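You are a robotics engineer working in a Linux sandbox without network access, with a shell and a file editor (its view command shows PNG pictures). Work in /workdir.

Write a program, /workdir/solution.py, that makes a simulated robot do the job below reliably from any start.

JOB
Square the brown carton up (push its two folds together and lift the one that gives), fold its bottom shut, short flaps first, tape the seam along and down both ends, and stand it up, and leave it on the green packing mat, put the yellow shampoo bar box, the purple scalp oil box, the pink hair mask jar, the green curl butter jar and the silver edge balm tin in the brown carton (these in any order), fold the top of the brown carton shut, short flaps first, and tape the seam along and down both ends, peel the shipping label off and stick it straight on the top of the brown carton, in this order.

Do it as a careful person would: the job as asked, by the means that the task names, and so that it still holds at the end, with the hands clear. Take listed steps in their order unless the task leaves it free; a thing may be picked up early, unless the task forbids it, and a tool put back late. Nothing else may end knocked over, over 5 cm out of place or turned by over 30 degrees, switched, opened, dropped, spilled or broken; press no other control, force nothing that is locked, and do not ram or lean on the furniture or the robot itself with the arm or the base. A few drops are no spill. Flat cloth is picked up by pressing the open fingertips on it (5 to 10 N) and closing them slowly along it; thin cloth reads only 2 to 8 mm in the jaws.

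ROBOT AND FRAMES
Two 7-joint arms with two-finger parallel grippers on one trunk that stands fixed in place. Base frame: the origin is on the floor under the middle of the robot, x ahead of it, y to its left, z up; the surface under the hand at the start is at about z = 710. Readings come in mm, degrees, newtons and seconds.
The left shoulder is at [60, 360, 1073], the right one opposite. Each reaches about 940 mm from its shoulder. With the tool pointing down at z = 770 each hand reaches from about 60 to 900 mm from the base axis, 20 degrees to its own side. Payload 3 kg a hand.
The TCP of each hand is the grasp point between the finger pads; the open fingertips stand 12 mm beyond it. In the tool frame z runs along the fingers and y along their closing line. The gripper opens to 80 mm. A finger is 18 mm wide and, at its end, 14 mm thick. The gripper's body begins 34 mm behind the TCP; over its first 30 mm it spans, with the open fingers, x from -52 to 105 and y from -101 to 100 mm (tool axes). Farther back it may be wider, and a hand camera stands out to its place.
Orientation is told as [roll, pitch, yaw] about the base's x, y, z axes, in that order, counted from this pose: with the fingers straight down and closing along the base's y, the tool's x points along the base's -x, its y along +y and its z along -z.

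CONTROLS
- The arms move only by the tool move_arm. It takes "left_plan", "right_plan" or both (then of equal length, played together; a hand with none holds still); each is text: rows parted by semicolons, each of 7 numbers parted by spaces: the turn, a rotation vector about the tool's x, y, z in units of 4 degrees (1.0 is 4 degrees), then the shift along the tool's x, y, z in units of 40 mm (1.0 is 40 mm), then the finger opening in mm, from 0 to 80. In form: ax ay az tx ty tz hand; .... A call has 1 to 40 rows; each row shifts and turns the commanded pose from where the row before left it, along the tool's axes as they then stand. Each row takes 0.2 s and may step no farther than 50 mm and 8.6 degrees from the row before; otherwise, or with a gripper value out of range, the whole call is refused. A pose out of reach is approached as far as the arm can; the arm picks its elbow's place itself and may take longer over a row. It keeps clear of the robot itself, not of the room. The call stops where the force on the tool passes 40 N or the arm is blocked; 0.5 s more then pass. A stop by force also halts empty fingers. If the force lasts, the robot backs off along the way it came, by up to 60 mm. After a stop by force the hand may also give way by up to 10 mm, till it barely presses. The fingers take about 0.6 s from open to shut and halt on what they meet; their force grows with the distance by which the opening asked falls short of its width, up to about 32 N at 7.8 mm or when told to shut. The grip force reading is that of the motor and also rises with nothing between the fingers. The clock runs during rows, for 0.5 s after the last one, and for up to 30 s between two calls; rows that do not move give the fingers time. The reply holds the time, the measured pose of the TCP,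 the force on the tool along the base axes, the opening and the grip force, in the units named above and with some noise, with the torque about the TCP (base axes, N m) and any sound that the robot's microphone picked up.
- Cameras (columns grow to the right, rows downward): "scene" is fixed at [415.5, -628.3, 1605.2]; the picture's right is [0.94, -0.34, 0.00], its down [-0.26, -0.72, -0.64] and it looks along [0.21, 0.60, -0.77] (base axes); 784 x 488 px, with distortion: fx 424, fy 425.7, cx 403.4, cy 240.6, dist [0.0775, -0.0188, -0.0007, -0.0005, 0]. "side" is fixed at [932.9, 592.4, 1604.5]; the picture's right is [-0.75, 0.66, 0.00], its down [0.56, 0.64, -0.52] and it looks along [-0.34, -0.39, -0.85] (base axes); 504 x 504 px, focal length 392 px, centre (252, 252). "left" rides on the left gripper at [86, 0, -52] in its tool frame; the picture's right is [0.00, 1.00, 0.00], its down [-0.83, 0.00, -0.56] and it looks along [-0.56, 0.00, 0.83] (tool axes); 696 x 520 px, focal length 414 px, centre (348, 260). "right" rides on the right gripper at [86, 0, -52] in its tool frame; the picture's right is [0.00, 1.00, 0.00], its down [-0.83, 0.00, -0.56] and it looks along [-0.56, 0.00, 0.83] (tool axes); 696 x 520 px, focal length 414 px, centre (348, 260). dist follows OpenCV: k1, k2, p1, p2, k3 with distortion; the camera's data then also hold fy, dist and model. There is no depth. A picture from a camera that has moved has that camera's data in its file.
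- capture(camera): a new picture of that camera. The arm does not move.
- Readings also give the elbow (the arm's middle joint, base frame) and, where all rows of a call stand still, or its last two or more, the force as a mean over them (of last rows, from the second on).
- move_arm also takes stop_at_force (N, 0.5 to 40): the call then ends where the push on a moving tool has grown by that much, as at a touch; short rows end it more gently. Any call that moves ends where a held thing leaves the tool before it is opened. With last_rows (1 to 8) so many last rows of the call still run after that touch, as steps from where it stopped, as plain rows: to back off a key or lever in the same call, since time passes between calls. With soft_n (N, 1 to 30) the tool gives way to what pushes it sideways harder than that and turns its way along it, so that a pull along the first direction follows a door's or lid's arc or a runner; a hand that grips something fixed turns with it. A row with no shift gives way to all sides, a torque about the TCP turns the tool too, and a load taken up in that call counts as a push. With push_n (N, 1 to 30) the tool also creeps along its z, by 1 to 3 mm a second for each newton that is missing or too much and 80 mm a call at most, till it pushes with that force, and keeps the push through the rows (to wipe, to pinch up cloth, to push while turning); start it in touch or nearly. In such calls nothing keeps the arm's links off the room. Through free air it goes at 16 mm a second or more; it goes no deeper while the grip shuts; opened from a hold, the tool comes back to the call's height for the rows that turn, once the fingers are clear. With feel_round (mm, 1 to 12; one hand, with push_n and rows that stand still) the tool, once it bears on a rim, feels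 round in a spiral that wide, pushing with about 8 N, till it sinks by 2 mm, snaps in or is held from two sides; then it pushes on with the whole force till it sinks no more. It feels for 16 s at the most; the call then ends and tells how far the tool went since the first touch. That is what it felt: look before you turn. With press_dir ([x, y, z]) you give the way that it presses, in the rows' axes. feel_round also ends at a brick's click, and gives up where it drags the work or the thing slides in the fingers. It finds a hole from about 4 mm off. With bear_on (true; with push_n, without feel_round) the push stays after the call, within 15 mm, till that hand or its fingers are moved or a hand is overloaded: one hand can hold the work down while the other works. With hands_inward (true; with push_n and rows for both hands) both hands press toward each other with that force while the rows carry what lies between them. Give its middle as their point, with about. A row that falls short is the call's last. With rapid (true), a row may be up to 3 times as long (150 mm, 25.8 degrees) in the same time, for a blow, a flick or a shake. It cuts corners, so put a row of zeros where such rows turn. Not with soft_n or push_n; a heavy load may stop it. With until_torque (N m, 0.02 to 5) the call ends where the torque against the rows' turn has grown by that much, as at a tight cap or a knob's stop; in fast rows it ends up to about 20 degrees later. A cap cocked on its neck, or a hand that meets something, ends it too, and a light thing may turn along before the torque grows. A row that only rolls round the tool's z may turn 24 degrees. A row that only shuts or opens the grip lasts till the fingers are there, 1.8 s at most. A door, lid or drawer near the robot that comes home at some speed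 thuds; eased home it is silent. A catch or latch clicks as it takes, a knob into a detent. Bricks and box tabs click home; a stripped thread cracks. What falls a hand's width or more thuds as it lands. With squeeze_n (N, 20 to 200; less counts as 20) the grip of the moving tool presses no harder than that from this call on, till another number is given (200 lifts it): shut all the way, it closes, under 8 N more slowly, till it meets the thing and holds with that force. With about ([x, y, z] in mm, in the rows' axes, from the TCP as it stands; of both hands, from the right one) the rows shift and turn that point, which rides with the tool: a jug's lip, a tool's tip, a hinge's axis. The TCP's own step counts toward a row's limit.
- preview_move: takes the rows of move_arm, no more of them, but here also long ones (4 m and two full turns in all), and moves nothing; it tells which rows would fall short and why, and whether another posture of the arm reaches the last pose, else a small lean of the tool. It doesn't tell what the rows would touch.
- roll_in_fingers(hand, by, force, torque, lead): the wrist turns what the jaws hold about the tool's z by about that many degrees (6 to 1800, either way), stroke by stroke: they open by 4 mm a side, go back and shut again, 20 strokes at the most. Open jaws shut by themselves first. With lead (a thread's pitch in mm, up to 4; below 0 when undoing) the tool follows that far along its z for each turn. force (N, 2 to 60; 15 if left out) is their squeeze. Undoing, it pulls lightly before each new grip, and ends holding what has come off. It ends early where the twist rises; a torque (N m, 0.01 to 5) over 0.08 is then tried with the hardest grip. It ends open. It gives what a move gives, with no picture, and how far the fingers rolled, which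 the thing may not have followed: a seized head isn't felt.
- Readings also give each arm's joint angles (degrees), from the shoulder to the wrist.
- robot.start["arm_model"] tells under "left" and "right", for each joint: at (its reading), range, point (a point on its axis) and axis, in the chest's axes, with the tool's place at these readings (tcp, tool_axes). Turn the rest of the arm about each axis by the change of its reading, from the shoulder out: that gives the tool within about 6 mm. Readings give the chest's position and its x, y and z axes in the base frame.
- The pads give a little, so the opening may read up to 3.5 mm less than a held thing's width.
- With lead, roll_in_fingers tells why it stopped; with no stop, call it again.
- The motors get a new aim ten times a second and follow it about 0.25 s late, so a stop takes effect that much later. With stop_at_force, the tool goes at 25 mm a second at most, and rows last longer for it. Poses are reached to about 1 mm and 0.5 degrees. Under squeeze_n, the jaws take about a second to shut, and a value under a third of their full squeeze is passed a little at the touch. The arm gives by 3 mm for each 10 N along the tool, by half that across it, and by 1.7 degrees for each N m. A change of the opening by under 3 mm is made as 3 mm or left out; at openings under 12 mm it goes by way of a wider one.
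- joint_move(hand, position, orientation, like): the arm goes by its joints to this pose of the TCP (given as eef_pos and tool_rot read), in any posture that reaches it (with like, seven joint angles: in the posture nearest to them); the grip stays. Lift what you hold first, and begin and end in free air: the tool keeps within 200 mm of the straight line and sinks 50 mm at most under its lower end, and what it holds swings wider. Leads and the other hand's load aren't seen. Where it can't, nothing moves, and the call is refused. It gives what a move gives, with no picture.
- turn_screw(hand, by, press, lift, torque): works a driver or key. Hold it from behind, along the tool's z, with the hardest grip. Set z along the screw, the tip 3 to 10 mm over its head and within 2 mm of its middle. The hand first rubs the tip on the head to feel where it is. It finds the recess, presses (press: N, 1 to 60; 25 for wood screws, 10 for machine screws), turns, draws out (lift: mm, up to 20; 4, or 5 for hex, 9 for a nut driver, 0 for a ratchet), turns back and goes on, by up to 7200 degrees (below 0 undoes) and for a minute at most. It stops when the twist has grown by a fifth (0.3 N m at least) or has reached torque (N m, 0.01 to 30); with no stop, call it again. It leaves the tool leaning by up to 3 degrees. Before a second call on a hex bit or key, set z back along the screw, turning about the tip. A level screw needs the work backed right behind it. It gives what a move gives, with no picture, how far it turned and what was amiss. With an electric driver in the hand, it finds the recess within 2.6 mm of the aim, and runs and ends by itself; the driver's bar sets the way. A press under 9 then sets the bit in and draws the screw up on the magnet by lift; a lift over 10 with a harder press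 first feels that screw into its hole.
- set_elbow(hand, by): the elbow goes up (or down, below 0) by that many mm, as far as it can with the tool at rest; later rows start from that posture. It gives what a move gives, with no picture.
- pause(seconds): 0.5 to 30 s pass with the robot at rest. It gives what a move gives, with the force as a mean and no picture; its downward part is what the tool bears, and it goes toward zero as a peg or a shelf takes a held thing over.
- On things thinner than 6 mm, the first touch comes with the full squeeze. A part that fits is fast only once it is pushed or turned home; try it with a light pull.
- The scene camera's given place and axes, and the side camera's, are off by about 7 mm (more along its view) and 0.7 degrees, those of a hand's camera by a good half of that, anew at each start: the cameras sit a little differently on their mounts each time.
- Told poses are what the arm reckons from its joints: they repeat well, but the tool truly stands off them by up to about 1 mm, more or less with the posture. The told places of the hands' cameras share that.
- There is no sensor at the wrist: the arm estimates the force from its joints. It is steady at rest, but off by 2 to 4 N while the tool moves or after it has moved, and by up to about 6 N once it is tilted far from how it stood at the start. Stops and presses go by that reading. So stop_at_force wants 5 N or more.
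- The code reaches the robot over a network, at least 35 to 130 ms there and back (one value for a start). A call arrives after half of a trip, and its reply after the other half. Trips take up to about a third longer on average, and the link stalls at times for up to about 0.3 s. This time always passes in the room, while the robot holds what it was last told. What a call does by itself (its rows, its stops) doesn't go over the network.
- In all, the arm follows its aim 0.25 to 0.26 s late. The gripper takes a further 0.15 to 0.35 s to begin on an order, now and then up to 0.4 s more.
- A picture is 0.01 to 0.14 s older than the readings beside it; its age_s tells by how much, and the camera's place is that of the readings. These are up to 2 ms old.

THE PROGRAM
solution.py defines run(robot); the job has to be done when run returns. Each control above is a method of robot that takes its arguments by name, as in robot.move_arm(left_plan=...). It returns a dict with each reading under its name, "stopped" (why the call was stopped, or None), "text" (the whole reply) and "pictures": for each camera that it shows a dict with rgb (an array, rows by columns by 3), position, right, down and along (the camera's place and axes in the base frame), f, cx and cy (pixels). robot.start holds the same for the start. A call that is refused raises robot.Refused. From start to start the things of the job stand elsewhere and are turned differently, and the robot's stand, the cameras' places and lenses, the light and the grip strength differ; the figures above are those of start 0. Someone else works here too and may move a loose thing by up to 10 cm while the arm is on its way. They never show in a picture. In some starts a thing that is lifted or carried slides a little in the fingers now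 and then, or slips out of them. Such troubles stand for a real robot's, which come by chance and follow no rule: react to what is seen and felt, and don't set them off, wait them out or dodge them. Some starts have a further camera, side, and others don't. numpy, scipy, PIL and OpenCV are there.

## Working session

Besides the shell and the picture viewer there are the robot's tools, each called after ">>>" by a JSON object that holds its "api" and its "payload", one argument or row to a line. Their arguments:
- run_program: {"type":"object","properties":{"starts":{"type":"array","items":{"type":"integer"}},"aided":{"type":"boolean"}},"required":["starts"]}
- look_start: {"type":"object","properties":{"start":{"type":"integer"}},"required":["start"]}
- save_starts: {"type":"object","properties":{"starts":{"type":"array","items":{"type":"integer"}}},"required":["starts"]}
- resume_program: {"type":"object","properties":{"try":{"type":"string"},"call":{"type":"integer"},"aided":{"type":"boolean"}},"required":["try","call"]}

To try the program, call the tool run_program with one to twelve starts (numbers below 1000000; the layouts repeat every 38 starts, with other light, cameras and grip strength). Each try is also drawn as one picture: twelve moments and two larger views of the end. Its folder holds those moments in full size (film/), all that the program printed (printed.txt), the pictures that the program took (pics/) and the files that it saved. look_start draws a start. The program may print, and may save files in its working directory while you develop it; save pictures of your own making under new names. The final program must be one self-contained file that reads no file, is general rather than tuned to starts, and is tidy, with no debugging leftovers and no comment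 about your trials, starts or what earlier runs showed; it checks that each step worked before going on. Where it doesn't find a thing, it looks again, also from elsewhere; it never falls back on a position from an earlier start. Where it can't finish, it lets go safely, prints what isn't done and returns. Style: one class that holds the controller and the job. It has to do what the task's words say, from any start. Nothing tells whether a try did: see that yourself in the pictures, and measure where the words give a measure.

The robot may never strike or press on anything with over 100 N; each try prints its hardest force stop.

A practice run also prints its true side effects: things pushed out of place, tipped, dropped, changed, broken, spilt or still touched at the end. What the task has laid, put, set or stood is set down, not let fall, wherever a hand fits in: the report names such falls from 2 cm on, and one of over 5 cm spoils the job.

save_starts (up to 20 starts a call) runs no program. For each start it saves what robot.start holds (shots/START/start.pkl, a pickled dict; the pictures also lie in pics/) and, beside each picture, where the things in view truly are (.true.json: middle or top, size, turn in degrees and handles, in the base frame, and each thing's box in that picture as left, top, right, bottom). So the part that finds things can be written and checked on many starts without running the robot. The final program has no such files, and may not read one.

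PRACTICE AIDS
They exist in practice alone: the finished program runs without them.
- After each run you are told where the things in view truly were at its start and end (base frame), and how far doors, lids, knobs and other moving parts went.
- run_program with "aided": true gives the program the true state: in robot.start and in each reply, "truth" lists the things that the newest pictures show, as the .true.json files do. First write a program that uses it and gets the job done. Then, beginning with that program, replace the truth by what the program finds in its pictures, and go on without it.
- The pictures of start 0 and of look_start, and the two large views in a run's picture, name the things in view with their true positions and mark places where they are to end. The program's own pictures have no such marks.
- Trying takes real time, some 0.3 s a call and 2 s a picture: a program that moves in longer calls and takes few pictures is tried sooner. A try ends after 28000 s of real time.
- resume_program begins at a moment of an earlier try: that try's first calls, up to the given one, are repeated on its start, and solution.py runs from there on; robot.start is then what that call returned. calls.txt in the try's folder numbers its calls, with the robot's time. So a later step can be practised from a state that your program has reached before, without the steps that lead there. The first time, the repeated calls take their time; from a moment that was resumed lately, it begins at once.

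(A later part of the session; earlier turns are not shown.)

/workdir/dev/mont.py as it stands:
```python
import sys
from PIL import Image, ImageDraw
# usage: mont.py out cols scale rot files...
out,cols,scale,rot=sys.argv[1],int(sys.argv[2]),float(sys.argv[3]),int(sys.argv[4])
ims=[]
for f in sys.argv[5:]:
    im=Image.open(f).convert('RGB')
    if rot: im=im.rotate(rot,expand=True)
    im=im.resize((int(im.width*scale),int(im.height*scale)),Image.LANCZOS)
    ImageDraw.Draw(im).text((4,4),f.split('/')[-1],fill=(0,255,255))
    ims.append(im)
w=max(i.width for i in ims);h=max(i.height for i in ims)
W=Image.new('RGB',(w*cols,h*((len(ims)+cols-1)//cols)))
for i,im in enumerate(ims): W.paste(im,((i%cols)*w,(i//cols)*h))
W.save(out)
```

```bash
cd /workdir; cat src/b_vision.py
```

```text
# ---------------------------------------------------------------------- pictures


def read_picture(picture, hand=None):
    """A hand camera's picture as brightness and two hues, all logarithmic so that the light only shifts them."""
    rgb = cv2.GaussianBlur(np.asarray(picture['rgb'], np.float32), (0, 0), 1.0)
    red, green, blue = np.moveaxis(np.log(rgb + 4), 2, 0)
    told = shift(*picture['position'])
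    told[:3, :3] = Rotation.from_matrix(np.c_[picture['right'], picture['down'], picture['along']]).as_matrix()
    rows, columns = np.indices(red.shape)
    fingers = (rows > picture['cy'] + 112) & (np.abs(columns - picture['cx']) > 108)
    warmth, tint = red - blue, 2 * green - red - blue
    wood = (warmth > 0.1) & (warmth < 1.1) & (np.abs(tint - 0.1) < 0.3) & ~fingers
    pale = warmth < np.median(warmth[wood] if wood.any() else warmth) - 0.1
    if wood.mean() > 0.1:
        # Colour cast and sheen are taken out by giving the table the same tint all over the picture.
        usual = np.median(tint[wood])
        local = cv2.medianBlur(np.uint8(np.where(wood, tint, usual)[::4, ::4] * 200 + 100), 41)
        tint = tint - (cv2.resize(np.float32(local), tint.shape[::-1]) - 100) / 200 + 0.15
    return SimpleNamespace(hand=hand, told=told, pose=told, f=picture['f'], centre=np.array([picture['cx'], picture['cy']]) - 0.5,
                           free=np.float32(~fingers), light=np.log(rgb.mean(2) + 4), warmth=warmth, tint=tint, pale=pale,
                           greenness=rgb[..., 1] - rgb[..., 0] + 0.01)


def all_of(*margins):
    """Evidence from -1 to 1 that all of these margins are positive."""
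    return np.clip(np.minimum.reduce(margins) / 0.08, -1, 1).astype(np.float32)


def colour(view, name):
    warmth, tint = view.warmth, view.tint
    if name == 'green':
        return all_of(tint - warmth * 0.8 + 0.05, tint - 0.25, warmth + 0.35)
    if name == 'yellow':
        return all_of(tint - 0.3, warmth - tint + 0.05)
    if name == 'purple':
        return all_of(-0.1 - tint, 0.3 - warmth)
    if name == 'pink':
        return all_of(-0.1 - tint, warmth + 0.4 * tint + 0.1, 1.05 - warmth)
    return all_of(-0.25 - tint, warmth - 0.9)


def project(view, points):
    local = apply(inv(view.pose), points)
    return (view.centre + view.f * local[..., :2] / np.maximum(local[..., 2:], 1)).astype(np.float32)


def sample(view, image, points):
    """The image where these points (rows by columns by 3) show; 0 outside it and behind the fingers."""
    pixels = project(view, points)
    inside = cv2.remap(view.free, pixels, None, cv2.INTER_LINEAR) > 0.99
    return cv2.remap(np.float32(image), pixels, None, cv2.INTER_LINEAR) * inside


def plan_view(view, image, middle, half, z, scale=1.0):
    """The image laid out on the level plane at height z: rows along x, columns along y, scale mm apart."""
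    corner = np.asarray(middle, float)[:2] - half
    size = np.int32(2 * np.ones(2) * half / scale) + 1
    grid = np.moveaxis(np.indices(size), 0, 2) * scale + corner
    values = sample(view, image, np.dstack([grid, np.full(size, z)]))
    return SimpleNamespace(eye=view.pose[:3, 3], corner=corner, z=z, scale=scale, grid=grid, values=values)


def outline(plan, parts):
    """The cells of a plan view that these convex parts, each given by its corners, hide from the camera."""
    mask = np.zeros(plan.values.shape, np.uint8)
    for points in parts:
        rays = points - plan.eye
        spots = plan.eye[:2] + rays[:, :2] * (plan.z - plan.eye[2]) / np.minimum(rays[:, 2:], -20)
        hull = cv2.convexHull(np.int32((spots - plan.corner)[:, ::-1] * 16 / plan.scale))
        cv2.fillConvexPoly(mask, hull, 1, shift=4)
    return mask


def cover(plans, parts):
    """The evidence under the outline of these parts, in square mm."""
    return sum(cv2.sumElems(cv2.bitwise_and(p.values, p.values, mask=outline(p, parts)))[0] * p.scale ** 2 for p in plans)


def climb(score, start, strides, halvings=5):
    """Pattern search. Returns the best score and where it was found."""
    at, strides = np.array(start, float), np.array(strides, float)
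    best = score(at)
    for _ in range(halvings + 1):
        for _ in range(12):
            before = best
            for stride in np.diag(strides)[strides > 0]:
                for sign in SIDES:
                    value = score(at + sign * stride)
                    if value > best:
                        best, at = value, at + sign * stride
                        break
            if best == before:
                break
        strides = strides / 2
    return best, at


def cuboid(xs, ys, zs):
    return np.array(list(itertools.product(xs, ys, zs)), float)


def cylinder(x, y, radius, zs):
    return np.array([(x + radius * cosd(a), y + radius * sind(a), z) for a in range(0, 360, 15) for z in zs])


def along_lines(view, lines, offsets, count=20):
    """The brightness along these lines and beside them: lines by offsets (in pixels) by points."""
    ends = project(view, np.asarray(lines, float))
    way = ends[:, 1] - ends[:, 0]
    normal = way[:, ::-1] * [1, -1] / np.maximum(norm(way, axis=1, keepdims=True), 1e-6)
    points = ends[:, None, :1] + np.linspace(0.08, 0.92, count)[:, None] * way[:, None, None]
    points = (points + np.reshape(offsets, (-1, 1, 1)) * normal[:, None, None]).reshape(-1, count, 2).astype(np.float32)
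    light = cv2.remap(view.light, points, None, cv2.INTER_LINEAR)
    light[cv2.remap(view.free, points, None, cv2.INTER_LINEAR) < 0.99] = np.nan
    return light.reshape(len(ends), len(offsets), count)


def edge_strength(view, lines):
    """From 0 to 1 for each line: how much of it lies on an edge in the picture."""
    light = along_lines(view, lines, (-2, 0, 2))
    return np.nan_to_num(np.minimum((light.max(1) - light.min(1)) / 0.15, 1)).mean(1)


# ---------------------------------------------------------------------- the mat, and the cameras' mounts


def find_mat(views):
    """The middle of the mat, from what green shows inside its border and not outside it; None if too little does."""
    plans = [plan_view(v, colour(v, 'green') > 0, (680, 60), np.array([400, 520]), MAT, 4.0) for v in views]
    green = np.max([p.values for p in plans], 0)
    inner, border, outer = (cv2.boxFilter(green, -1, tuple(np.int32(MAT_HALF[::-1] / 4 + grow) * 2 + 1), normalize=False,
                                          borderType=cv2.BORDER_CONSTANT) for grow in (-4, 0, 4))
    score = (border - inner) - 2 * (outer - border) + 0.1 * inner
    best = np.unravel_index(score.argmax(), score.shape)
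    return plans[0].grid[best] if border[best] > 400 else None


def mat_edges(view, mat, parts):
    """Where the mat's edges show beside the parts: rows of the ray in the camera's frame, the axis and the side."""
    hidden = plan_view(view, view.free, mat, MAT_HALF + 30, MAT, 2.0)
    covered = cv2.dilate(outline(hidden, parts), np.ones((9, 9)))
    offsets = np.arange(-14, 14.1, 0.5)
    rows = []
    for axis, side in itertools.product((0, 1), SIDES):
        for along in np.arange(18 - MAT_HALF[1 - axis], MAT_HALF[1 - axis] - 17, 14):
            points = np.tile([*mat, MAT - 0.5], (len(offsets), 1))
            points[:, axis] += side * (MAT_HALF[axis] + offsets)
            points[:, 1 - axis] += along
            green = sample(view, view.greenness, points[None])[0]
            inside, outside = np.median(green[:8]), np.median(green[-8:])
            if not green.all() or inside < 3 or outside > -3 or covered[tuple(np.int32((points[28, :2] - hidden.corner) / 2))]:
                continue
            share = np.clip((green - outside) / (inside - outside) * 1.6 - 0.3, 0, 1)
            if share[:10].min() > 0.6 and share[-10:].max() < 0.4:
                local = apply(inv(view.pose), points[0] + (share.sum() - 0.5) * (points[1] - points[0]))
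                rows.append([*local / norm(local), axis, side])
    return np.reshape(rows, (-1, 5))


def mount(values):
    T = shift(*values[:3])
    T[:3, :3] = Rotation.from_rotvec(np.radians(values[3:6])).as_matrix()
    return T


def calibrate(sightings, mat):
    """The middle of the mat and the error of each camera's mount that make all sightings of the mat's edges agree."""
    def misfit(p):
        mounts = {'left': mount(p[2:8]), 'right': mount(p[8:])}
        gaps = []
        for hand, told, rows in sightings:
            pose = told @ mounts[hand]
            rays, axis = rows[:, :3] @ pose[:3, :3].T, np.int32(rows[:, 3])
            spots = pose[:3, 3] + rays * (MAT - 0.5 - pose[2, 3]) / rays[:, 2:]
            gap = (spots[np.arange(len(axis)), axis] - p[axis] - rows[:, 4] * MAT_HALF[axis]) * rays[:, 2] ** 2
            gaps.append(0.5 * gap / (1 + (gap / 1.5) ** 2) ** 0.25)
        return np.concatenate(gaps + [(p[:2] - mat) / 30, p[2:] / np.tile([3, 3, 4, 0.4, 0.4, 0.4], 2)])

    p = least_squares(misfit, np.r_[mat, np.zeros(12)], max_nfev=20).x
    return p[:2], {'left': mount(p[2:8]), 'right': mount(p[8:])}


# ---------------------------------------------------------------------- the carton


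def flap_corners(end, axis, side, angle):
    """Crease, tip, tip, crease of a short (axis 0) or long (axis 1) flap that is folded in by this angle."""
    out, half = (LONG, WIDE) if axis == 0 else (WIDE, LONG)
    crease = CREASE[end] - (4 if axis == 0 else 0)
    corners = np.array([(side * (out + BOARD * cosd(angle) - r * sind(angle)), s * (half - 2), crease + r * cosd(angle) + BOARD * sind(angle))
                        for r, s in ((0, -1), (FLAP, -1), (FLAP, 1), (0, 1))])
    return corners if axis == 0 else corners[:, [1, 0, 2]]


def carton_parts(shape, skew=0.0, bend=0.0):
    """The carton as convex parts in its own frame."""
    if shape == FLAT:
        return [cuboid(FLAT_HALF[0] * np.array(SIDES), FLAT_HALF[1] * np.array(SIDES), (0, 10))]
    if shape == LYING:
        box = cuboid(FLAT_HALF[0] * np.array(SIDES), (LONG + BOARD) * np.array(SIDES), (0, 2 * (WIDE + BOARD)))
        return [box + np.outer(box[:, 2] - WIDE - BOARD, [0, sind(skew), 0])]
    end, shorts, longs = shape
    parts = [cuboid((LONG + BOARD) * np.array(SIDES), (WIDE + BOARD) * np.array(SIDES), (0, CREASE[end]))]
    parts += [flap_corners(end, axis, side, angle) for axis, angle in enumerate((shorts + bend, longs)) for side in SIDES if angle < 80]
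    return [p + np.outer(p[:, 1], [sind(skew), 0, 0]) for p in parts]


def placed(T, parts):
    return [apply(T, p) for p in parts]


def off_mat(views, mat, scale):
    """Plan views of the mat, positive where something hides it."""
    return [plan_view(v, -colour(v, 'green'), mat, MAT_HALF - 3, MAT, scale) for v in views]


def misfit_of(plans, parts):
    """The share of these parts' outline, with a margin round it, on which the pictures say otherwise."""
    wrong = area = 1.0
    for plan in plans:
        inside = outline(plan, parts)
        near = (cv2.dilate(inside, np.ones((61, 61))) > 0) & (plan.values != 0)
        wrong += ((plan.values > 0) != inside)[near].sum()
        area += near.sum()
    return wrong / area


def fit_carton(views, mat, shape, starts):
    """The misfit, place and skew of the carton whose outline best covers what is hidden of the mat."""
    def parts(p):
        return placed(on_mat(*p[:3]), carton_parts(shape, *p[3:]))

    def score(plans):
        return lambda p: cover(plans, parts(p)) - 3 * p[3] ** 2 - 0.5 * p[4] ** 2

    rough, fine = off_mat(views, mat, 3.0), off_mat(views, mat, 1.0)
    tries = [climb(score(rough), (*T[:2, 3], yaw_of(T), 0, 0), (16, 16, 6, 0, 0), 2) for T in starts]
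    _, p = climb(score(fine), max(tries, key=lambda t: t[0])[1], (4, 4, 2, 2 * (shape != FLAT), 6 * (shape == OPEN_WIDE)), 3)
    return misfit_of(fine, parts(p)), on_mat(*p[:3]), p[3]


def flat_marks(views, place):
    """How plainly the two slits, and the outline, of the flat carton show at this place."""
    x, y = FLAT_HALF
    slits = [[(s * (x - FLAP), LONG - WIDE + d, 11), (s * x, LONG - WIDE + d, 11)] for s in SIDES for d in (-4, -2, 0, 2, 4)]
    corners = [(x, y, 9), (x, -y, 9), (-x, -y, 9), (-x, y, 9)]
    dark, rim = [], []
    for view in views:
        light = along_lines(view, apply(place, slits), (-7, 0, 7))
        dark.append(np.nan_to_num(np.minimum((np.minimum(light[:, 0], light[:, 2]) - light[:, 1]) / 0.25, 1)).mean(1).reshape(2, -1).max(1))
        rim.append(edge_strength(view, apply(place, list(zip(corners, np.roll(corners, 1, 0))))))
    return np.max(dark, 0).mean() + 0.5 * np.max(rim, 0).mean()


def settle_flat(views, mat, place):
    """Tell the flat carton's ends apart. Where it lies right across the mat, its marks also tell how far along it is."""
    plans = off_mat(views, mat, 1.0)

    def merit(y, turned):
        T = place @ shift(0, y, 0) @ rz(turned)
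        return flat_marks(views, T) - 8 * misfit_of(plans, placed(T, carton_parts(FLAT))) - abs(y) / 2000 - turned / 1800, T

    return max((merit(y, turned) for y in range(-72, 73, 4) for turned in (0, 180)), key=lambda m: m[0])[1]


def find_flat(views, mat):
    """The marks' score and the place of the flat carton, wherever it lies on or partly on the mat."""
    rough = off_mat(views, mat, 4.0)
    hidden = np.max([p.values for p in rough], 0) > 0
    middle = rough[0].grid[hidden].mean(0) if hidden.any() else mat
    found = []
    for yaw in range(0, 180, 20):
        _, p = climb(lambda p: cover(rough, placed(on_mat(*p), carton_parts(FLAT))), (*middle, yaw), (32, 32, 8), 3)
        if all(norm(p[:2] - q[:2]) > 10 or abs(wrap(p[2] - q[2], 180)) > 4 for q in found):
            found.append(p)
    fits = [fit_carton(views, mat, FLAT, [on_mat(*p)]) for p in found]
    rated = [(flat_marks(views, T @ rz(a)) - 8 * misfit, T @ rz(a)) for misfit, T, _ in fits for a in (0, 180)]
    return max(rated, key=lambda r: r[0])


def flutes(views, place, skew, end, axis, side, angle):
    """How strongly the ripple of cut board shows where the tip of this flap would be at about this angle."""
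    tips = np.array([flap_corners(end, axis, side, angle + more)[1:3] for more in range(-22, 23, 2)])
    tips[..., 0] += tips[..., 1] * sind(skew)
    along = np.arange(int(0.84 * norm(tips[0, 0] - tips[0, 1])))
    ripples = np.exp(2j * np.pi * along[:, None] / (FLUTE_PITCH * np.linspace(0.96, 1.04, 5))) / len(along)
    strength = 0
    for view in views:
        steps = np.nan_to_num(np.diff(along_lines(view, apply(place, tips), np.arange(-3, 4), len(along) + 1)))
        strength = strength + np.abs(np.clip(steps, -0.1, 0.1) @ ripples).max((1, 2))
    return strength.max()


def tape_shows(view, frame, places, warmer=0.22):
    """For each of these places along the frame's x: whether it is warmer than the card on both sides, or has a sheen."""
    bands = np.array([np.linspace(-46, -34, 7), np.linspace(-14, 14, 7), np.linspace(34, 46, 7)])
    points = apply(frame, [[(x + dx, y, 0) for dx in (-4, 0, 4) for y in band] for x in places for band in bands])
    hues = np.stack([np.median(sample(view, image, points), 1) for image in (view.warmth, view.tint)], 1).reshape(-1, 3, 2)
    steps = hues[:, 1:2] - hues[:, ::2]
    return ((steps[..., 0] > warmer) | (norm(steps, axis=2) > 0.22)).all(1)


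# ---------------------------------------------------------------------- the tape gun, the label and the goods


GUN_RED = [cuboid((-153, -24), (-28, -6), (-15, 15)), cylinder(35, 9, 37, (27,))]
GUN_BULK = np.vstack([GUN_RED[0], cylinder(35, 9, 54, (-29, 29)), cylinder(142, -52, 12, (-29, 29))])


def mean_under(plan, values, points, hole=None):
    """For each cell: the mean of the values under this convex outline, less a hole, with its origin at the cell."""
    reach = int(np.abs(points[:, :2]).max() / plan.scale) + 1
    kernel = np.zeros((2 * reach + 1,) * 2, np.uint8)
    for corners, fill in ((points, 1), (hole, 0)):
        if corners is not None:
            cv2.fillConvexPoly(kernel, cv2.convexHull(np.int32((corners[:, 1::-1] / plan.scale + reach) * 16)), fill, shift=4)
    return cv2.filter2D(np.float32(values), -1, np.float32(kernel) / kernel.sum(), borderType=cv2.BORDER_CONSTANT)


def disc(radius):
    return cylinder(0, 0, radius, (0,))


def peak(plan, score):
    cell = np.unravel_index(score.argmax(), score.shape)
    return float(score[cell]), plan.grid[cell]


def resting(x, y, yaw, roll=0.0, pitch=0.0):
    """The tape gun with the middle of its roll over this point and its lowest point on the table."""
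    T = shift(x, y, 0) @ rz(yaw) @ ry(pitch) @ rx(roll) @ shift(-35, -9, 0)
    return raised(T, TABLE - apply(T, GUN_BULK)[:, 2].min())


def match(plans, parts):
    """Up to 1: how well the outline of these parts agrees with the evidence."""
    return cover(plans, parts) / sum(max(outline(p, parts).sum(), (p.values > 0).sum(), 1) * p.scale ** 2 for p in plans)


def find_gun(views, middle):
    """How well the red handle and hub of the tape gun show, and its place. From two sides, a gun that lies askew is told too."""
    def score(plans):
        return lambda p: cover(plans, placed(resting(*p), GUN_RED)) - 12 * np.abs(p[3:]).sum()

    reds = [colour(v, 'red') for v in views]
    rough = [plan_view(v, red, middle, 320, 760, 3.0) for v, red in zip(views, reds)]
    _, hub = peak(rough[0], sum(mean_under(p, np.maximum(p.values, 0), disc(36)) for p in rough))
    fine = [plan_view(v, red, hub, 240, 750) for v, red in zip(views, reds)]
    strides = np.array([8, 8, 8, 8, 8]) * (np.arange(5) < (5 if len(views) > 1 else 3))
    tries = [climb(score(rough), (*hub, yaw, 0, 0), 2 * strides, 2) for yaw in range(0, 360, 30)]
    _, p = climb(score(fine), max(tries, key=lambda t: t[0])[1], strides / 2, 4)
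    return match(fine, placed(resting(*p), GUN_RED)), resting(*p)


def rectangle(xs, ys):
    return cuboid(xs, ys, (0,))[[0, 1, 3, 2]]


def sides_of(corners):
    return np.stack([corners, np.roll(corners, 1, 0)], 1)


def fit_label(view, place):
    """How much brighter the label is than what lies around it, edge by edge, and the place where that is most."""
    def steps(p):
        edges = apply(shift(*p[:2], place[2, 3]) @ rz(p[2]), sides_of(rectangle((-57, 57), (-38, 38))))
        light = along_lines(view, edges, (-2, -1, 1, 2))
        return np.nan_to_num(np.clip(light[:, 2:].mean(1) - light[:, :2].mean(1), -0.8, 0.8)).mean(1)

    starts = [(*apply(place, [x, y, 0])[:2], yaw_of(place)) for x in range(-16, 17, 2) for y in range(-9, 10, 3)]
    _, p = climb(lambda p: steps(p).sum(), max(starts, key=lambda p: steps(p).sum()), (4, 4, 4), 5)
    return steps(p), shift(*p[:2], place[2, 3]) @ rz(p[2])


def find_label(view, middle):
    """How plainly a bright label shows on the dark feeder (about 1 at best), and its place."""
    plan = plan_view(view, view.light - np.median(view.light), middle, 320, FEEDER_TOP, 3.0)
    margins = [rectangle((-20, 80), (43, 55)), rectangle((-20, 80), (-55, -43)), rectangle((62, 80), (-55, 55))]
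    found = []
    for yaw in range(-180, 180, 6):
        label, *around = (mean_under(plan, plan.values, apply(rz(yaw), r)) for r in [rectangle((-54, 54), (-35, 35))] + margins)
        found.append((*peak(plan, label - np.max(around, 0)), yaw))
    contrast, spot, yaw = max(found, key=lambda f: f[0])
    return contrast / 1.2, fit_label(view, shift(*spot, FEEDER_TOP) @ rz(yaw))[1]


def find_box(view, name, middle, half, floor):
    """How well the best outline of this box matches its colour (up to 1), the middle of its top, and its size as it lies."""
    evidence = cv2.morphologyEx(colour(view, name.split()[0]), cv2.MORPH_CLOSE, np.ones((7, 7)))
    rough = plan_view(view, evidence, middle, half, floor + 25, 3.0)
    _, spot = peak(rough, mean_under(rough, np.maximum(rough.values, 0), disc(26)))
    plan = plan_view(view, evidence, spot, 90, floor + 25)
    fits = []
    for size in {s for s in itertools.permutations(GOODS[name]) if s[0] >= s[1]}:
        def parts(p):
            return placed(shift(*p[:2], floor) @ rz(p[2]), [cuboid(*np.outer(size[:2], (-0.5, 0.5)), (0, size[2]))])

        tries = [climb(lambda p: cover([plan], parts(p)), (*spot, yaw), (8, 8, 16), 5) for yaw in (0, 60, 120)]
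        _, p = max(tries, key=lambda t: t[0])
        fits.append((match([plan], parts(p)) - 0.06 * (size != GOODS[name]), shift(*p[:2], floor + size[2]) @ rz(p[2]), size))
    return max(fits, key=lambda f: f[0])


def slopes_of(images):
    return [(cv2.Sobel(c, -1, 0, 1) + 1j * cv2.Sobel(c, -1, 1, 0)) / 8 for c in images]


def edges_of(slopes, spread=1):
    """Complex numbers whose size, up to 1, tells how plain an edge is, and whose angle is twice that of its normal."""
    def spread_out(values):
        return cv2.blur(np.float32(values), (spread, spread))

    doubled = sum(s ** 2 for s in slopes)
    return (spread_out(doubled.real) + 1j * spread_out(doubled.imag)) / (spread_out(sum(np.abs(s) ** 2 for s in slopes)) + 0.02 ** 2)


def own_colour(view, name):
    """Where the colour of this jar shows. For the tin, that is wherever no colour of the other goods does."""
    shows = {n: colour(view, n) > 0 for n in ('pink', 'green', 'yellow', 'purple')}
    return shows.get(name.split()[0], ~np.any(list(shows.values()), 0))


def find_lid(view, name, middle, half, floor, upturned):
    """How plainly the lid of this jar or tin, or else its plain bottom, shows (up to 1), the middle of that, and its size."""
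    size = GOODS[name]
    plan = plan_view(view, view.free, middle, half, floor + size[2])
    points = np.dstack([plan.grid, np.full(plan.values.shape, plan.z)])
    seen = cv2.erode(plan.values, np.ones((5, 5))) > 0.99
    slopes = [s * seen for s in slopes_of(sample(view, image, points) for image in (view.light, view.warmth, view.tint))]
    edges = edges_of(slopes)
    around = np.arange(-30, 31)[:, None] + 1j * np.arange(-30, 31)

    def circle(radius):
        kernel = np.maximum(1 - np.abs(np.abs(around) - radius) / 1.5, 0) * np.exp(2j * np.angle(around))
        kernel /= np.abs(kernel).sum()
        return sum(cv2.filter2D(np.float32(part(edges)), -1, np.float32(part(kernel))) for part in (np.real, np.imag))

    own = sample(view, own_colour(view, name), points)
    print_on_it = np.minimum(mean_under(plan, np.abs(slopes[0]), disc(11)) / 0.025, 1)
    rim = circle(size[0] / 2 - 0.5)
    lid = (circle(17) + rim) / 2 * print_on_it
    bottom = upturned * rim * (1 - print_on_it ** 2) * mean_under(plan, own, disc(15))
    score, spot = peak(plan, np.maximum(lid, bottom) * np.clip(1.5 * mean_under(plan, own, disc(24), disc(19)) - 0.2, 0, 1))
    return score, shift(*spot, plan.z), size


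def find_lying(view, name, middle, half, floor):
    """The same for a jar or tin on its side, which is told by its outline and the rings round it."""
    width, _, height = GOODS[name]
    lines = [[(along, a) for a in np.linspace(-66, 66, 9)] for along in RINGS[name.split()[1]]]
    lines += [[(along, a) for along in np.linspace(-height / 2, height / 2, 6)] for a in (-85, 85)]
    pieces = np.array([piece for line in lines for piece in zip(line, line[1:])])
    slopes = [s * cv2.erode(view.free, np.ones((5, 5))) for s in slopes_of((view.light, view.warmth, view.tint))]
    bands = {-5: view.pale & own_colour(view, 'tin'), (14 if 'jar' in name else -4): own_colour(view, name)}
    bands = [(np.array([(along, a) for a in range(-40, 41, 16)]), np.float32(shows)) for along, shows in bands.items()]

    def surface(poses, spots):
        """Spots are given by how far along the axis they lie, and how far round from the side that faces the camera."""
        centre = np.c_[poses[:, :2], np.full(len(poses), floor + width / 2)]
        axis = np.c_[-sind(poses[:, 2]), cosd(poses[:, 2]), 0 * poses[:, 2]]
        across = np.cross(axis, view.pose[:3, 3] - centre)
        across /= norm(across, axis=1, keepdims=True)
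        basis = np.stack([centre, axis, across * width / 2, np.cross(across, axis) * width / 2], 1)
        return project(view, np.c_[np.ones(len(spots)), spots[:, 0], sind(spots[:, 1]), cosd(spots[:, 1])] @ basis)

    def rate(poses, edges):
        first, second = surface(poses, pieces[:, 0]), surface(poses, pieces[:, 1])
        found = cv2.remap(edges, (first + second) / 2, None, cv2.INTER_LINEAR) @ [1, 1j]
        lined_up = -(found * np.exp(-2j * np.angle((second - first) @ [1j, 1]))).real
        shares = [cv2.remap(shows, surface(poses, band), None, cv2.INTER_LINEAR).mean(1) for band, shows in bands]
        return lined_up.mean(1) * np.minimum(1.6 * np.min(shares, 0), 1)

    rough, fine = (np.float32(np.dstack([e.real, e.imag])) for e in (edges_of(slopes, 7), edges_of(slopes, 2)))
    plan = plan_view(view, view.free, middle, half, floor + width / 2, 4.0)
    spots = plan.grid[plan.values > 0.99]
    poses = [np.c_[spots, np.full(len(spots), yaw)] for yaw in range(0, 360, 15) if len(spots)]
    tries = [climb(lambda p: rate(p[None], fine)[0], some[rate(some, rough).argmax()], (2, 2, 6), 2) for some in poses]
    score, p = max(tries, key=lambda t: t[0], default=(0, (*middle, 0)))
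    return 1.5 * score - 0.36, shift(*p[:2], floor + width) @ rz(p[2]), (width, height, width)


def find_good(view, name, middle, tumbled, half=280, floor=TABLE):
    """A jar or tin that may have tumbled is also looked for on its lid and on its side."""
    if 'box' in name:
        return find_box(view, name, middle, half, floor)
    found = find_lid(view, name, middle, half, floor, tumbled)
    return max(found, find_lying(view, name, middle, half, floor), key=lambda f: f[0]) if tumbled and found[0] < 0.7 else found
```

```bash
cd /workdir; python dev/mont.py /tmp/m.png 2 1 0 runs/092_start179/029_see-carton_left.png runs/092_start179/030_see-carton_right.png runs/092_start179/023_see-carton_left.png runs/092_start179/024_see-carton_right.png
```

```text
(no output)
```

View /tmp/m.png

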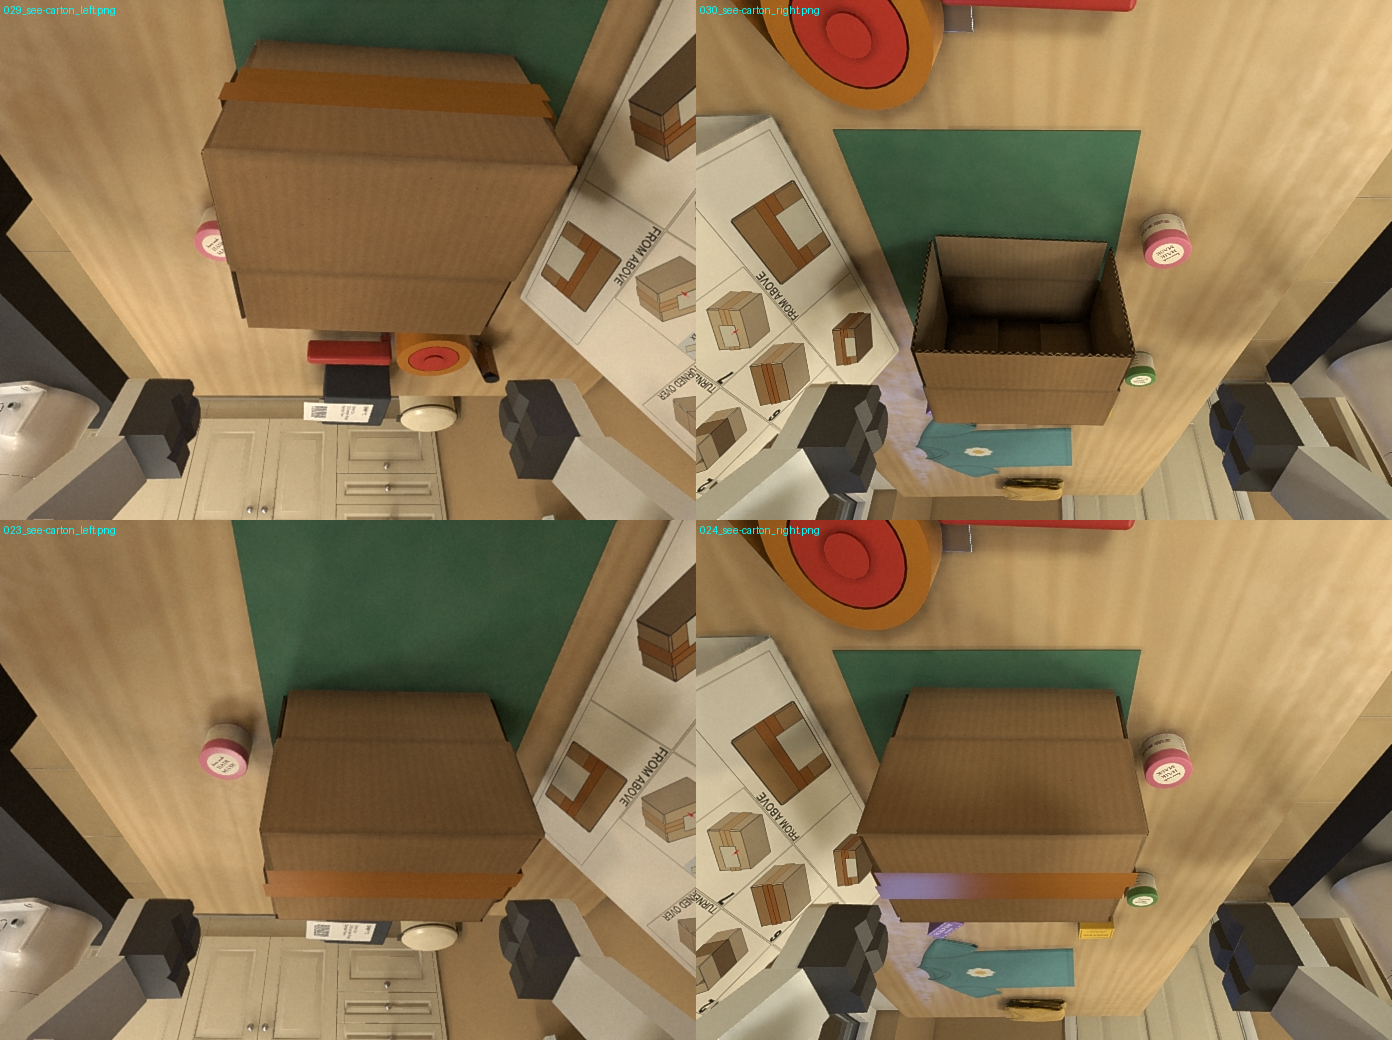

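```bash
cd /workdir; cat dev/x9.py; cat dev/x10.py; cat dev/mk.sh; cat src/z_dev.py; cat dev/y1.py; grep -n -E 'TROUBLE|UNDONE|Stopped|SEEK.*pink' runs/092_start172/log.txt runs/092_start177/log.txt | cut -c1-220
```

```text
def restore(robot, f):
    b = Aided(robot); b.__dict__.update(pickle.load(open(f, 'rb'))['state']); b.mat_views = [0] * 20
    return b
def run(robot):
    if robot.start['right_opening'] < 30:
        b = restore(robot, '/workdir/runs/089_start162/023_seek_right.pkl'); b.jaws['right'] = 0; b.gun_home = b.gun
        seam = b.seam()
        half_way = blend(taping(seam, 0, 0, 40) @ inv(GUN_GRIP), b.gun_home, 0.6)
        half_way[:3, 3] = apply(b.carton, [-150, -215, 0])
        b.put_gun_back(half_way @ shift(*-GUN_ROLLER) @ GUN_GRIP)
        print(b.gun_is_home(), r1(b.gun[:3, 3] - b.gun_home[:3, 3]))
    else:
        b = restore(robot, '/workdir/runs/089_start167/024_seek_right.pkl'); b.tape()

class Rough(Aided):
    victims = None
    def carry(s, name, start, goal):
        if s.victims is None:
            s.rng = np.random.default_rng(int(abs(s.mat[0] * 1000))); s.victims = [['silver tin', 'pink jar'], ['silver tin', 'green jar'], ['pink jar', 'green jar']][s.rng.integers(3)]
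        if name not in s.victims: return super().carry(name, start, goal)
        s.victims.remove(name)
        spots = [np.array([x, s.carton[1, 3] + y]) for x in (620, 660, 700, 740) for y in (320, 360, 400, 440)]
        P = shift(*max(spots, key=lambda p: min([norm(p - T[:2, 3]) for n, T in s.goods.items() if n != name] + [120])), 0)
        s.lift(930, ['left']); s.way_back.clear()
        s.go([s.midway(start[2]), s.midway(0), grasp(raised(P, 900), 0, 10, 0), grasp(raised(P, 845), 0, 84 + 8 * s.rng.random(), 0)])
        s.go(jaws={'left': 80}, rest=2); s.go(raised(s.aim['left'], 100)); s.travel(s.midway(0))
        raise RuntimeError('let fall on purpose: ' + name)
def run(robot):
    b = Rough(robot); b.run(); b.shot('scene', 'end')
#!/bin/bash
# dev/mk.sh [experiment.py] : solution.py = program + dev logging + experiment;  dev/mk.sh final : program only
cd /workdir
if [ "$1" = final ]; then cat src/a_geo.py src/b_vision.py src/c_job.py src/y_run.py > solution.py
else cat src/a_geo.py src/b_vision.py src/c_job.py src/z_dev.py $1 > solution.py; fi
python -c "import solution"

import pickle, sys, traceback
NAMES = {'silver tin': 'silver edge balm tin', 'yellow box': 'yellow shampoo bar box', 'pink jar': 'pink hair mask jar', 'purple box': 'purple scalp oil box', 'green jar': 'green curl butter jar'}
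def r1(v, n=0): return str(np.round(np.asarray(v, float), n).tolist() if n else np.round(np.asarray(v, float)).astype(int).tolist()).replace(' ', '')
class Aided(Packer):
    """logs only; truth (if any) is never used for control"""
    count = 0
    def __init__(s, robot):
        super().__init__(robot); s.logf = open('log.txt', 'w'); s.known = {}; s.fresh = {}; s.calls = 0; s.learn()
    def log(s, *a): print(*a, file=s.logf, flush=True)
    def learn(s, reply=None):
        s.fresh = {t['name']: t for t in (reply or s.now).get('truth') or []}
        for n, t in s.fresh.items():
            if n in s.known and 'carton' not in n and 'gun' not in n and 'centre' in t and t['centre'][2] < 750 and s.known[n]['centre'][2] < 750 and norm(np.subtract(t['centre'], s.known[n]['centre'])) > 5:
                s.log('MOVED', n, r1(s.known[n]['centre']), r1(t['centre']), t.get('tilt'))
        s.known.update(s.fresh)
    def state(s):
        d = s.fresh; c = d.get('brown carton'); g = d.get('red tape gun')
        o = ['C%s y%.0f t%.0f' % (r1(c['centre']), c['yaw'], c['tilt'])] if c else []
        o += sorted(''.join(w[0] for w in n.split()[2:]) + '=%.0f' % t['now'] for n, t in d.items() if 'now' in t and abs(t['now']) > 1.5 and n[13:] not in ('back wall',))
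        if g and g['centre'][2] > 741: o.append('G%s t%.0f' % (r1(g['centre']), g['tilt']))
        g = d.get('shipping label')
        if g and abs(g['centre'][2] - 785) > 1: o.append('LAB%s y%.0f t%.0f' % (r1(g['centre']), g['yaw'], g['tilt']))
        return ' '.join(o)
    def where(s):
        f = sys._getframe(2)
        while f.f_code.co_name in ('move', 'go', 'pair', 'roll', '<lambda>', 'wait', 'note', 'lift', 'travel', '<listcomp>', 'look_from', 'look_down', 'picture'): f = f.f_back
        return '%s:%d' % (f.f_code.co_name, f.f_lineno)
    def note(s, reply):
        super().note(reply); s.learn(); s.calls += 1
        extra = [l for l in reply['text'].split('\n') if not l.startswith(('left_', 'right_', 'time', 'chest', 'left joints', 'right joints', 'stops so', 'pict', 'truth'))]
        s.log('%4.0f #%d %-18s' % (reply['time_s'], s.calls, s.where()), ' | '.join('%s F%s M%s o%.1f' % (r1(reply[h + '_eef_pos']), r1(s.force(h)), r1(s.moment(h)[1], 2), s.opening(h)) for h in HANDS), s.state(), ' '.join(extra)[:200])
        if sys._getframe(1).f_code.co_name == 'travel': s.log('      JM', s.was, '->', r1(reply['left_joint angles']), r1(reply['right_joint angles']), '%.1f' % (reply['time_s'] - s.t0))
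        if s.where().startswith(('put_gun_back', 'raise_elbow')): s.log('      elbow', r1(reply['right_elbow']), r1(reply['right_joint angles']))
        s.was = r1(reply['left_joint angles']) + r1(reply['right_joint angles']); s.t0 = reply['time_s']
        if reply['stopped'] and 'as much as was asked' not in reply['text'] or 'short' in reply['text']:
            s.log('      q', r1(reply['left_joint angles']), r1(reply['right_joint angles']))
    def shot(s, cam, tag):
        r = s.robot.capture(camera=cam); s.learn(r); p = r['pictures'][cam]; s.calls += 1
        s.count += 1; name = '%03d_%s_%s' % (s.count, tag.replace('_', '-').replace(' ', '-'), cam)
        cv2.imwrite(name + '.png', np.asarray(p['rgb'])[:, :, ::-1])
        pickle.dump({'pic': {k: p[k] for k in p if k != 'rgb'}, 'truth': r.get('truth'), 'tool': {h: s.tool(h) for h in HANDS}, 'guess': s.carton, 'shape': s.shape, 'mat': s.mat, 'mounts': s.mounts,
                     'state': {k: v for k, v in vars(s).items() if k in ('mat', 'mounts', 'carton', 'shape', 'skew', 'gun', 'gun_home', 'label', 'goods', 'sizes', 'packed', 'vacated', 'handled')}, 'call': s.calls}, open(name + '.pkl', 'wb'))
        return p
    def picture(s, hand):
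        view = read_picture(s.shot(hand, s.where().split(':')[0]), hand); view.pose = view.told @ s.mounts[hand]
        return view
    def see_carton(s, *shapes):
        old = s.carton; r = super().see_carton(*shapes)
        s.log('LOOK %d' % s.count, s.shape, r1(s.carton[:2, 3]), '%.1f' % yaw_of(s.carton), 'skew %.0f' % s.skew, 'off', r1((s.carton - old)[:2, 3]), '%.0f' % wrap(yaw_of(s.carton) - yaw_of(old), 180), s.state())
        return r
    def follow_carton(s):
        old = s.carton; super().follow_carton(); s.log('FOLLOW', r1((s.carton - old)[:2, 3], 1), '%.1f' % wrap(yaw_of(s.carton) - yaw_of(old)))
    def seek(s, hand, name, *a):
        n0 = s.count; r = super().seek(hand, name, *a); t = s.known.get({'tape gun': 'red tape gun', 'label': 'shipping label'}.get(name) or NAMES[name])
        s.log('SEEK %d' % s.count, name, s.count - n0, r1(r[0][:3, 3]), '%.0f' % yaw_of(r[0]), 'tilt %.0f' % np.degrees(np.arccos(min(r[0][2, 2], 1))), r[1:], 'err %s' % r1(r[0][:2, 3] - t['centre'][:2], 1) if t else '')
        return r
    def until(s, done, action, tries=3):
        def act():
            try: action()
            except RuntimeError as e:
                at = [(f.name, f.lineno) for f in traceback.extract_tb(e.__traceback__)[1:] if f.name not in ('<lambda>', 'go', 'pair', 'until', 'act')][:3]
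                s.log('TROUBLE', e, at); print('%.0f' % s.now['time_s'], str(e)[:110].replace('a hand did not get where it was sent', ''), at[-1]); raise
        def check():
            ok = done()
            if not ok and done.__name__ not in ('<lambda>',) or not ok and action.__name__ not in ('erect', '<lambda>', 'grab'): s.log('UNDONE', action.__name__); print('%.0f' % s.now['time_s'], 'undone', action.__name__)
            return ok
        super().until(check, act, tries)
    def survey(s):
        super().survey(); t = s.known.get('green packing mat')
        s.log('MAT', r1(s.mat, 1), t and t['top'])
def run(robot):
    b = Aided(robot); b.run()
    b.log('END', r1(b.mat, 1), [r1(M[:3, 3], 1) for M in b.mounts.values()])
    b.shot('scene', 'end')
import sys,glob,pickle; sys.path.insert(0,'/workdir')
from solution import *
def load(f):
    d=pickle.load(open(f,'rb')); p=dict(d['pic']); p['rgb']=cv2.imread(f[:-4]+'.png')[:,:,::-1]
    h=f[:-4].split('_')[-1]; v=read_picture(p,h); v.pose=v.told@d['mounts'][h]; return v,d
def true(d):
    T={t['name']:t for t in d['truth']}; c=T['brown carton']
    w=[t['now'] for n,t in T.items() if 'now' in t and n.endswith(('left wall','right wall'))]
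    return c,T,w
if __name__=='__main__':
    v,d=load('/workdir/runs/078_start127/021_see-carton_right.pkl')
    for t in d['truth']:
        if 'carton' in t['name']: print({k:t[k] for k in t if k!='box'})
runs/092_start172/log.txt:204:TROUBLE a hand did not get where it was sent (stopped in row 4 (left hand): the held thing left the tool; the commanded pose is now the measured one) [('load', 1639), ('carry', 1871), ('carr
runs/092_start172/log.txt:245:SEEK 53 pink jar 1 [852,364,752] 0 tilt 0 ((52, 52, 42),) err [0.0,-0.5]
runs/092_start172/log.txt:252:TROUBLE a hand did not get where it was sent (out of reach) [('load', 1639), ('carry', 1876)]
runs/092_start172/log.txt:286:TROUBLE the pink jar is nowhere to be seen [('load', 1625), ('pick', 1588), ('see_good', 1062)]
runs/092_start172/log.txt:316:TROUBLE the pink jar is nowhere to be seen [('load', 1625), ('pick', 1588), ('see_good', 1062)]
runs/092_start172/log.txt:351:TROUBLE the pink jar is nowhere to be seen [('load', 1625), ('pick', 1588), ('see_good', 1062)]
runs/092_start177/log.txt:195:SEEK 42 pink jar 6 [380,73,752] 0 tilt 0 ((52, 52, 42),) err [0.0,2.3]
runs/092_start177/log.txt:202:TROUBLE the hand missed the silver tin [('load', 1625), ('pick', 1604)]
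runs/092_start177/log.txt:221:TROUBLE a hand did not get where it was sent (out of reach) [('load', 1639), ('carry', 1876)]
runs/092_start177/log.txt:272:SEEK 60 pink jar 1 [380,73,752] 0 tilt 0 ((52, 52, 42),) err [0.0,2.3]
runs/092_start177/log.txt:279:TROUBLE a hand did not get where it was sent (out of reach) [('load', 1639), ('carry', 1876)]
runs/092_start177/log.txt:317:TROUBLE the pink jar is nowhere to be seen [('load', 1625), ('pick', 1588), ('see_good', 1062)]
runs/092_start177/log.txt:354:TROUBLE the pink jar is nowhere to be seen [('load', 1625), ('pick', 1588), ('see_good', 1062)]
runs/092_start177/log.txt:384:TROUBLE the pink jar is nowhere to be seen [('load', 1625), ('pick', 1588), ('see_good', 1062)]
```

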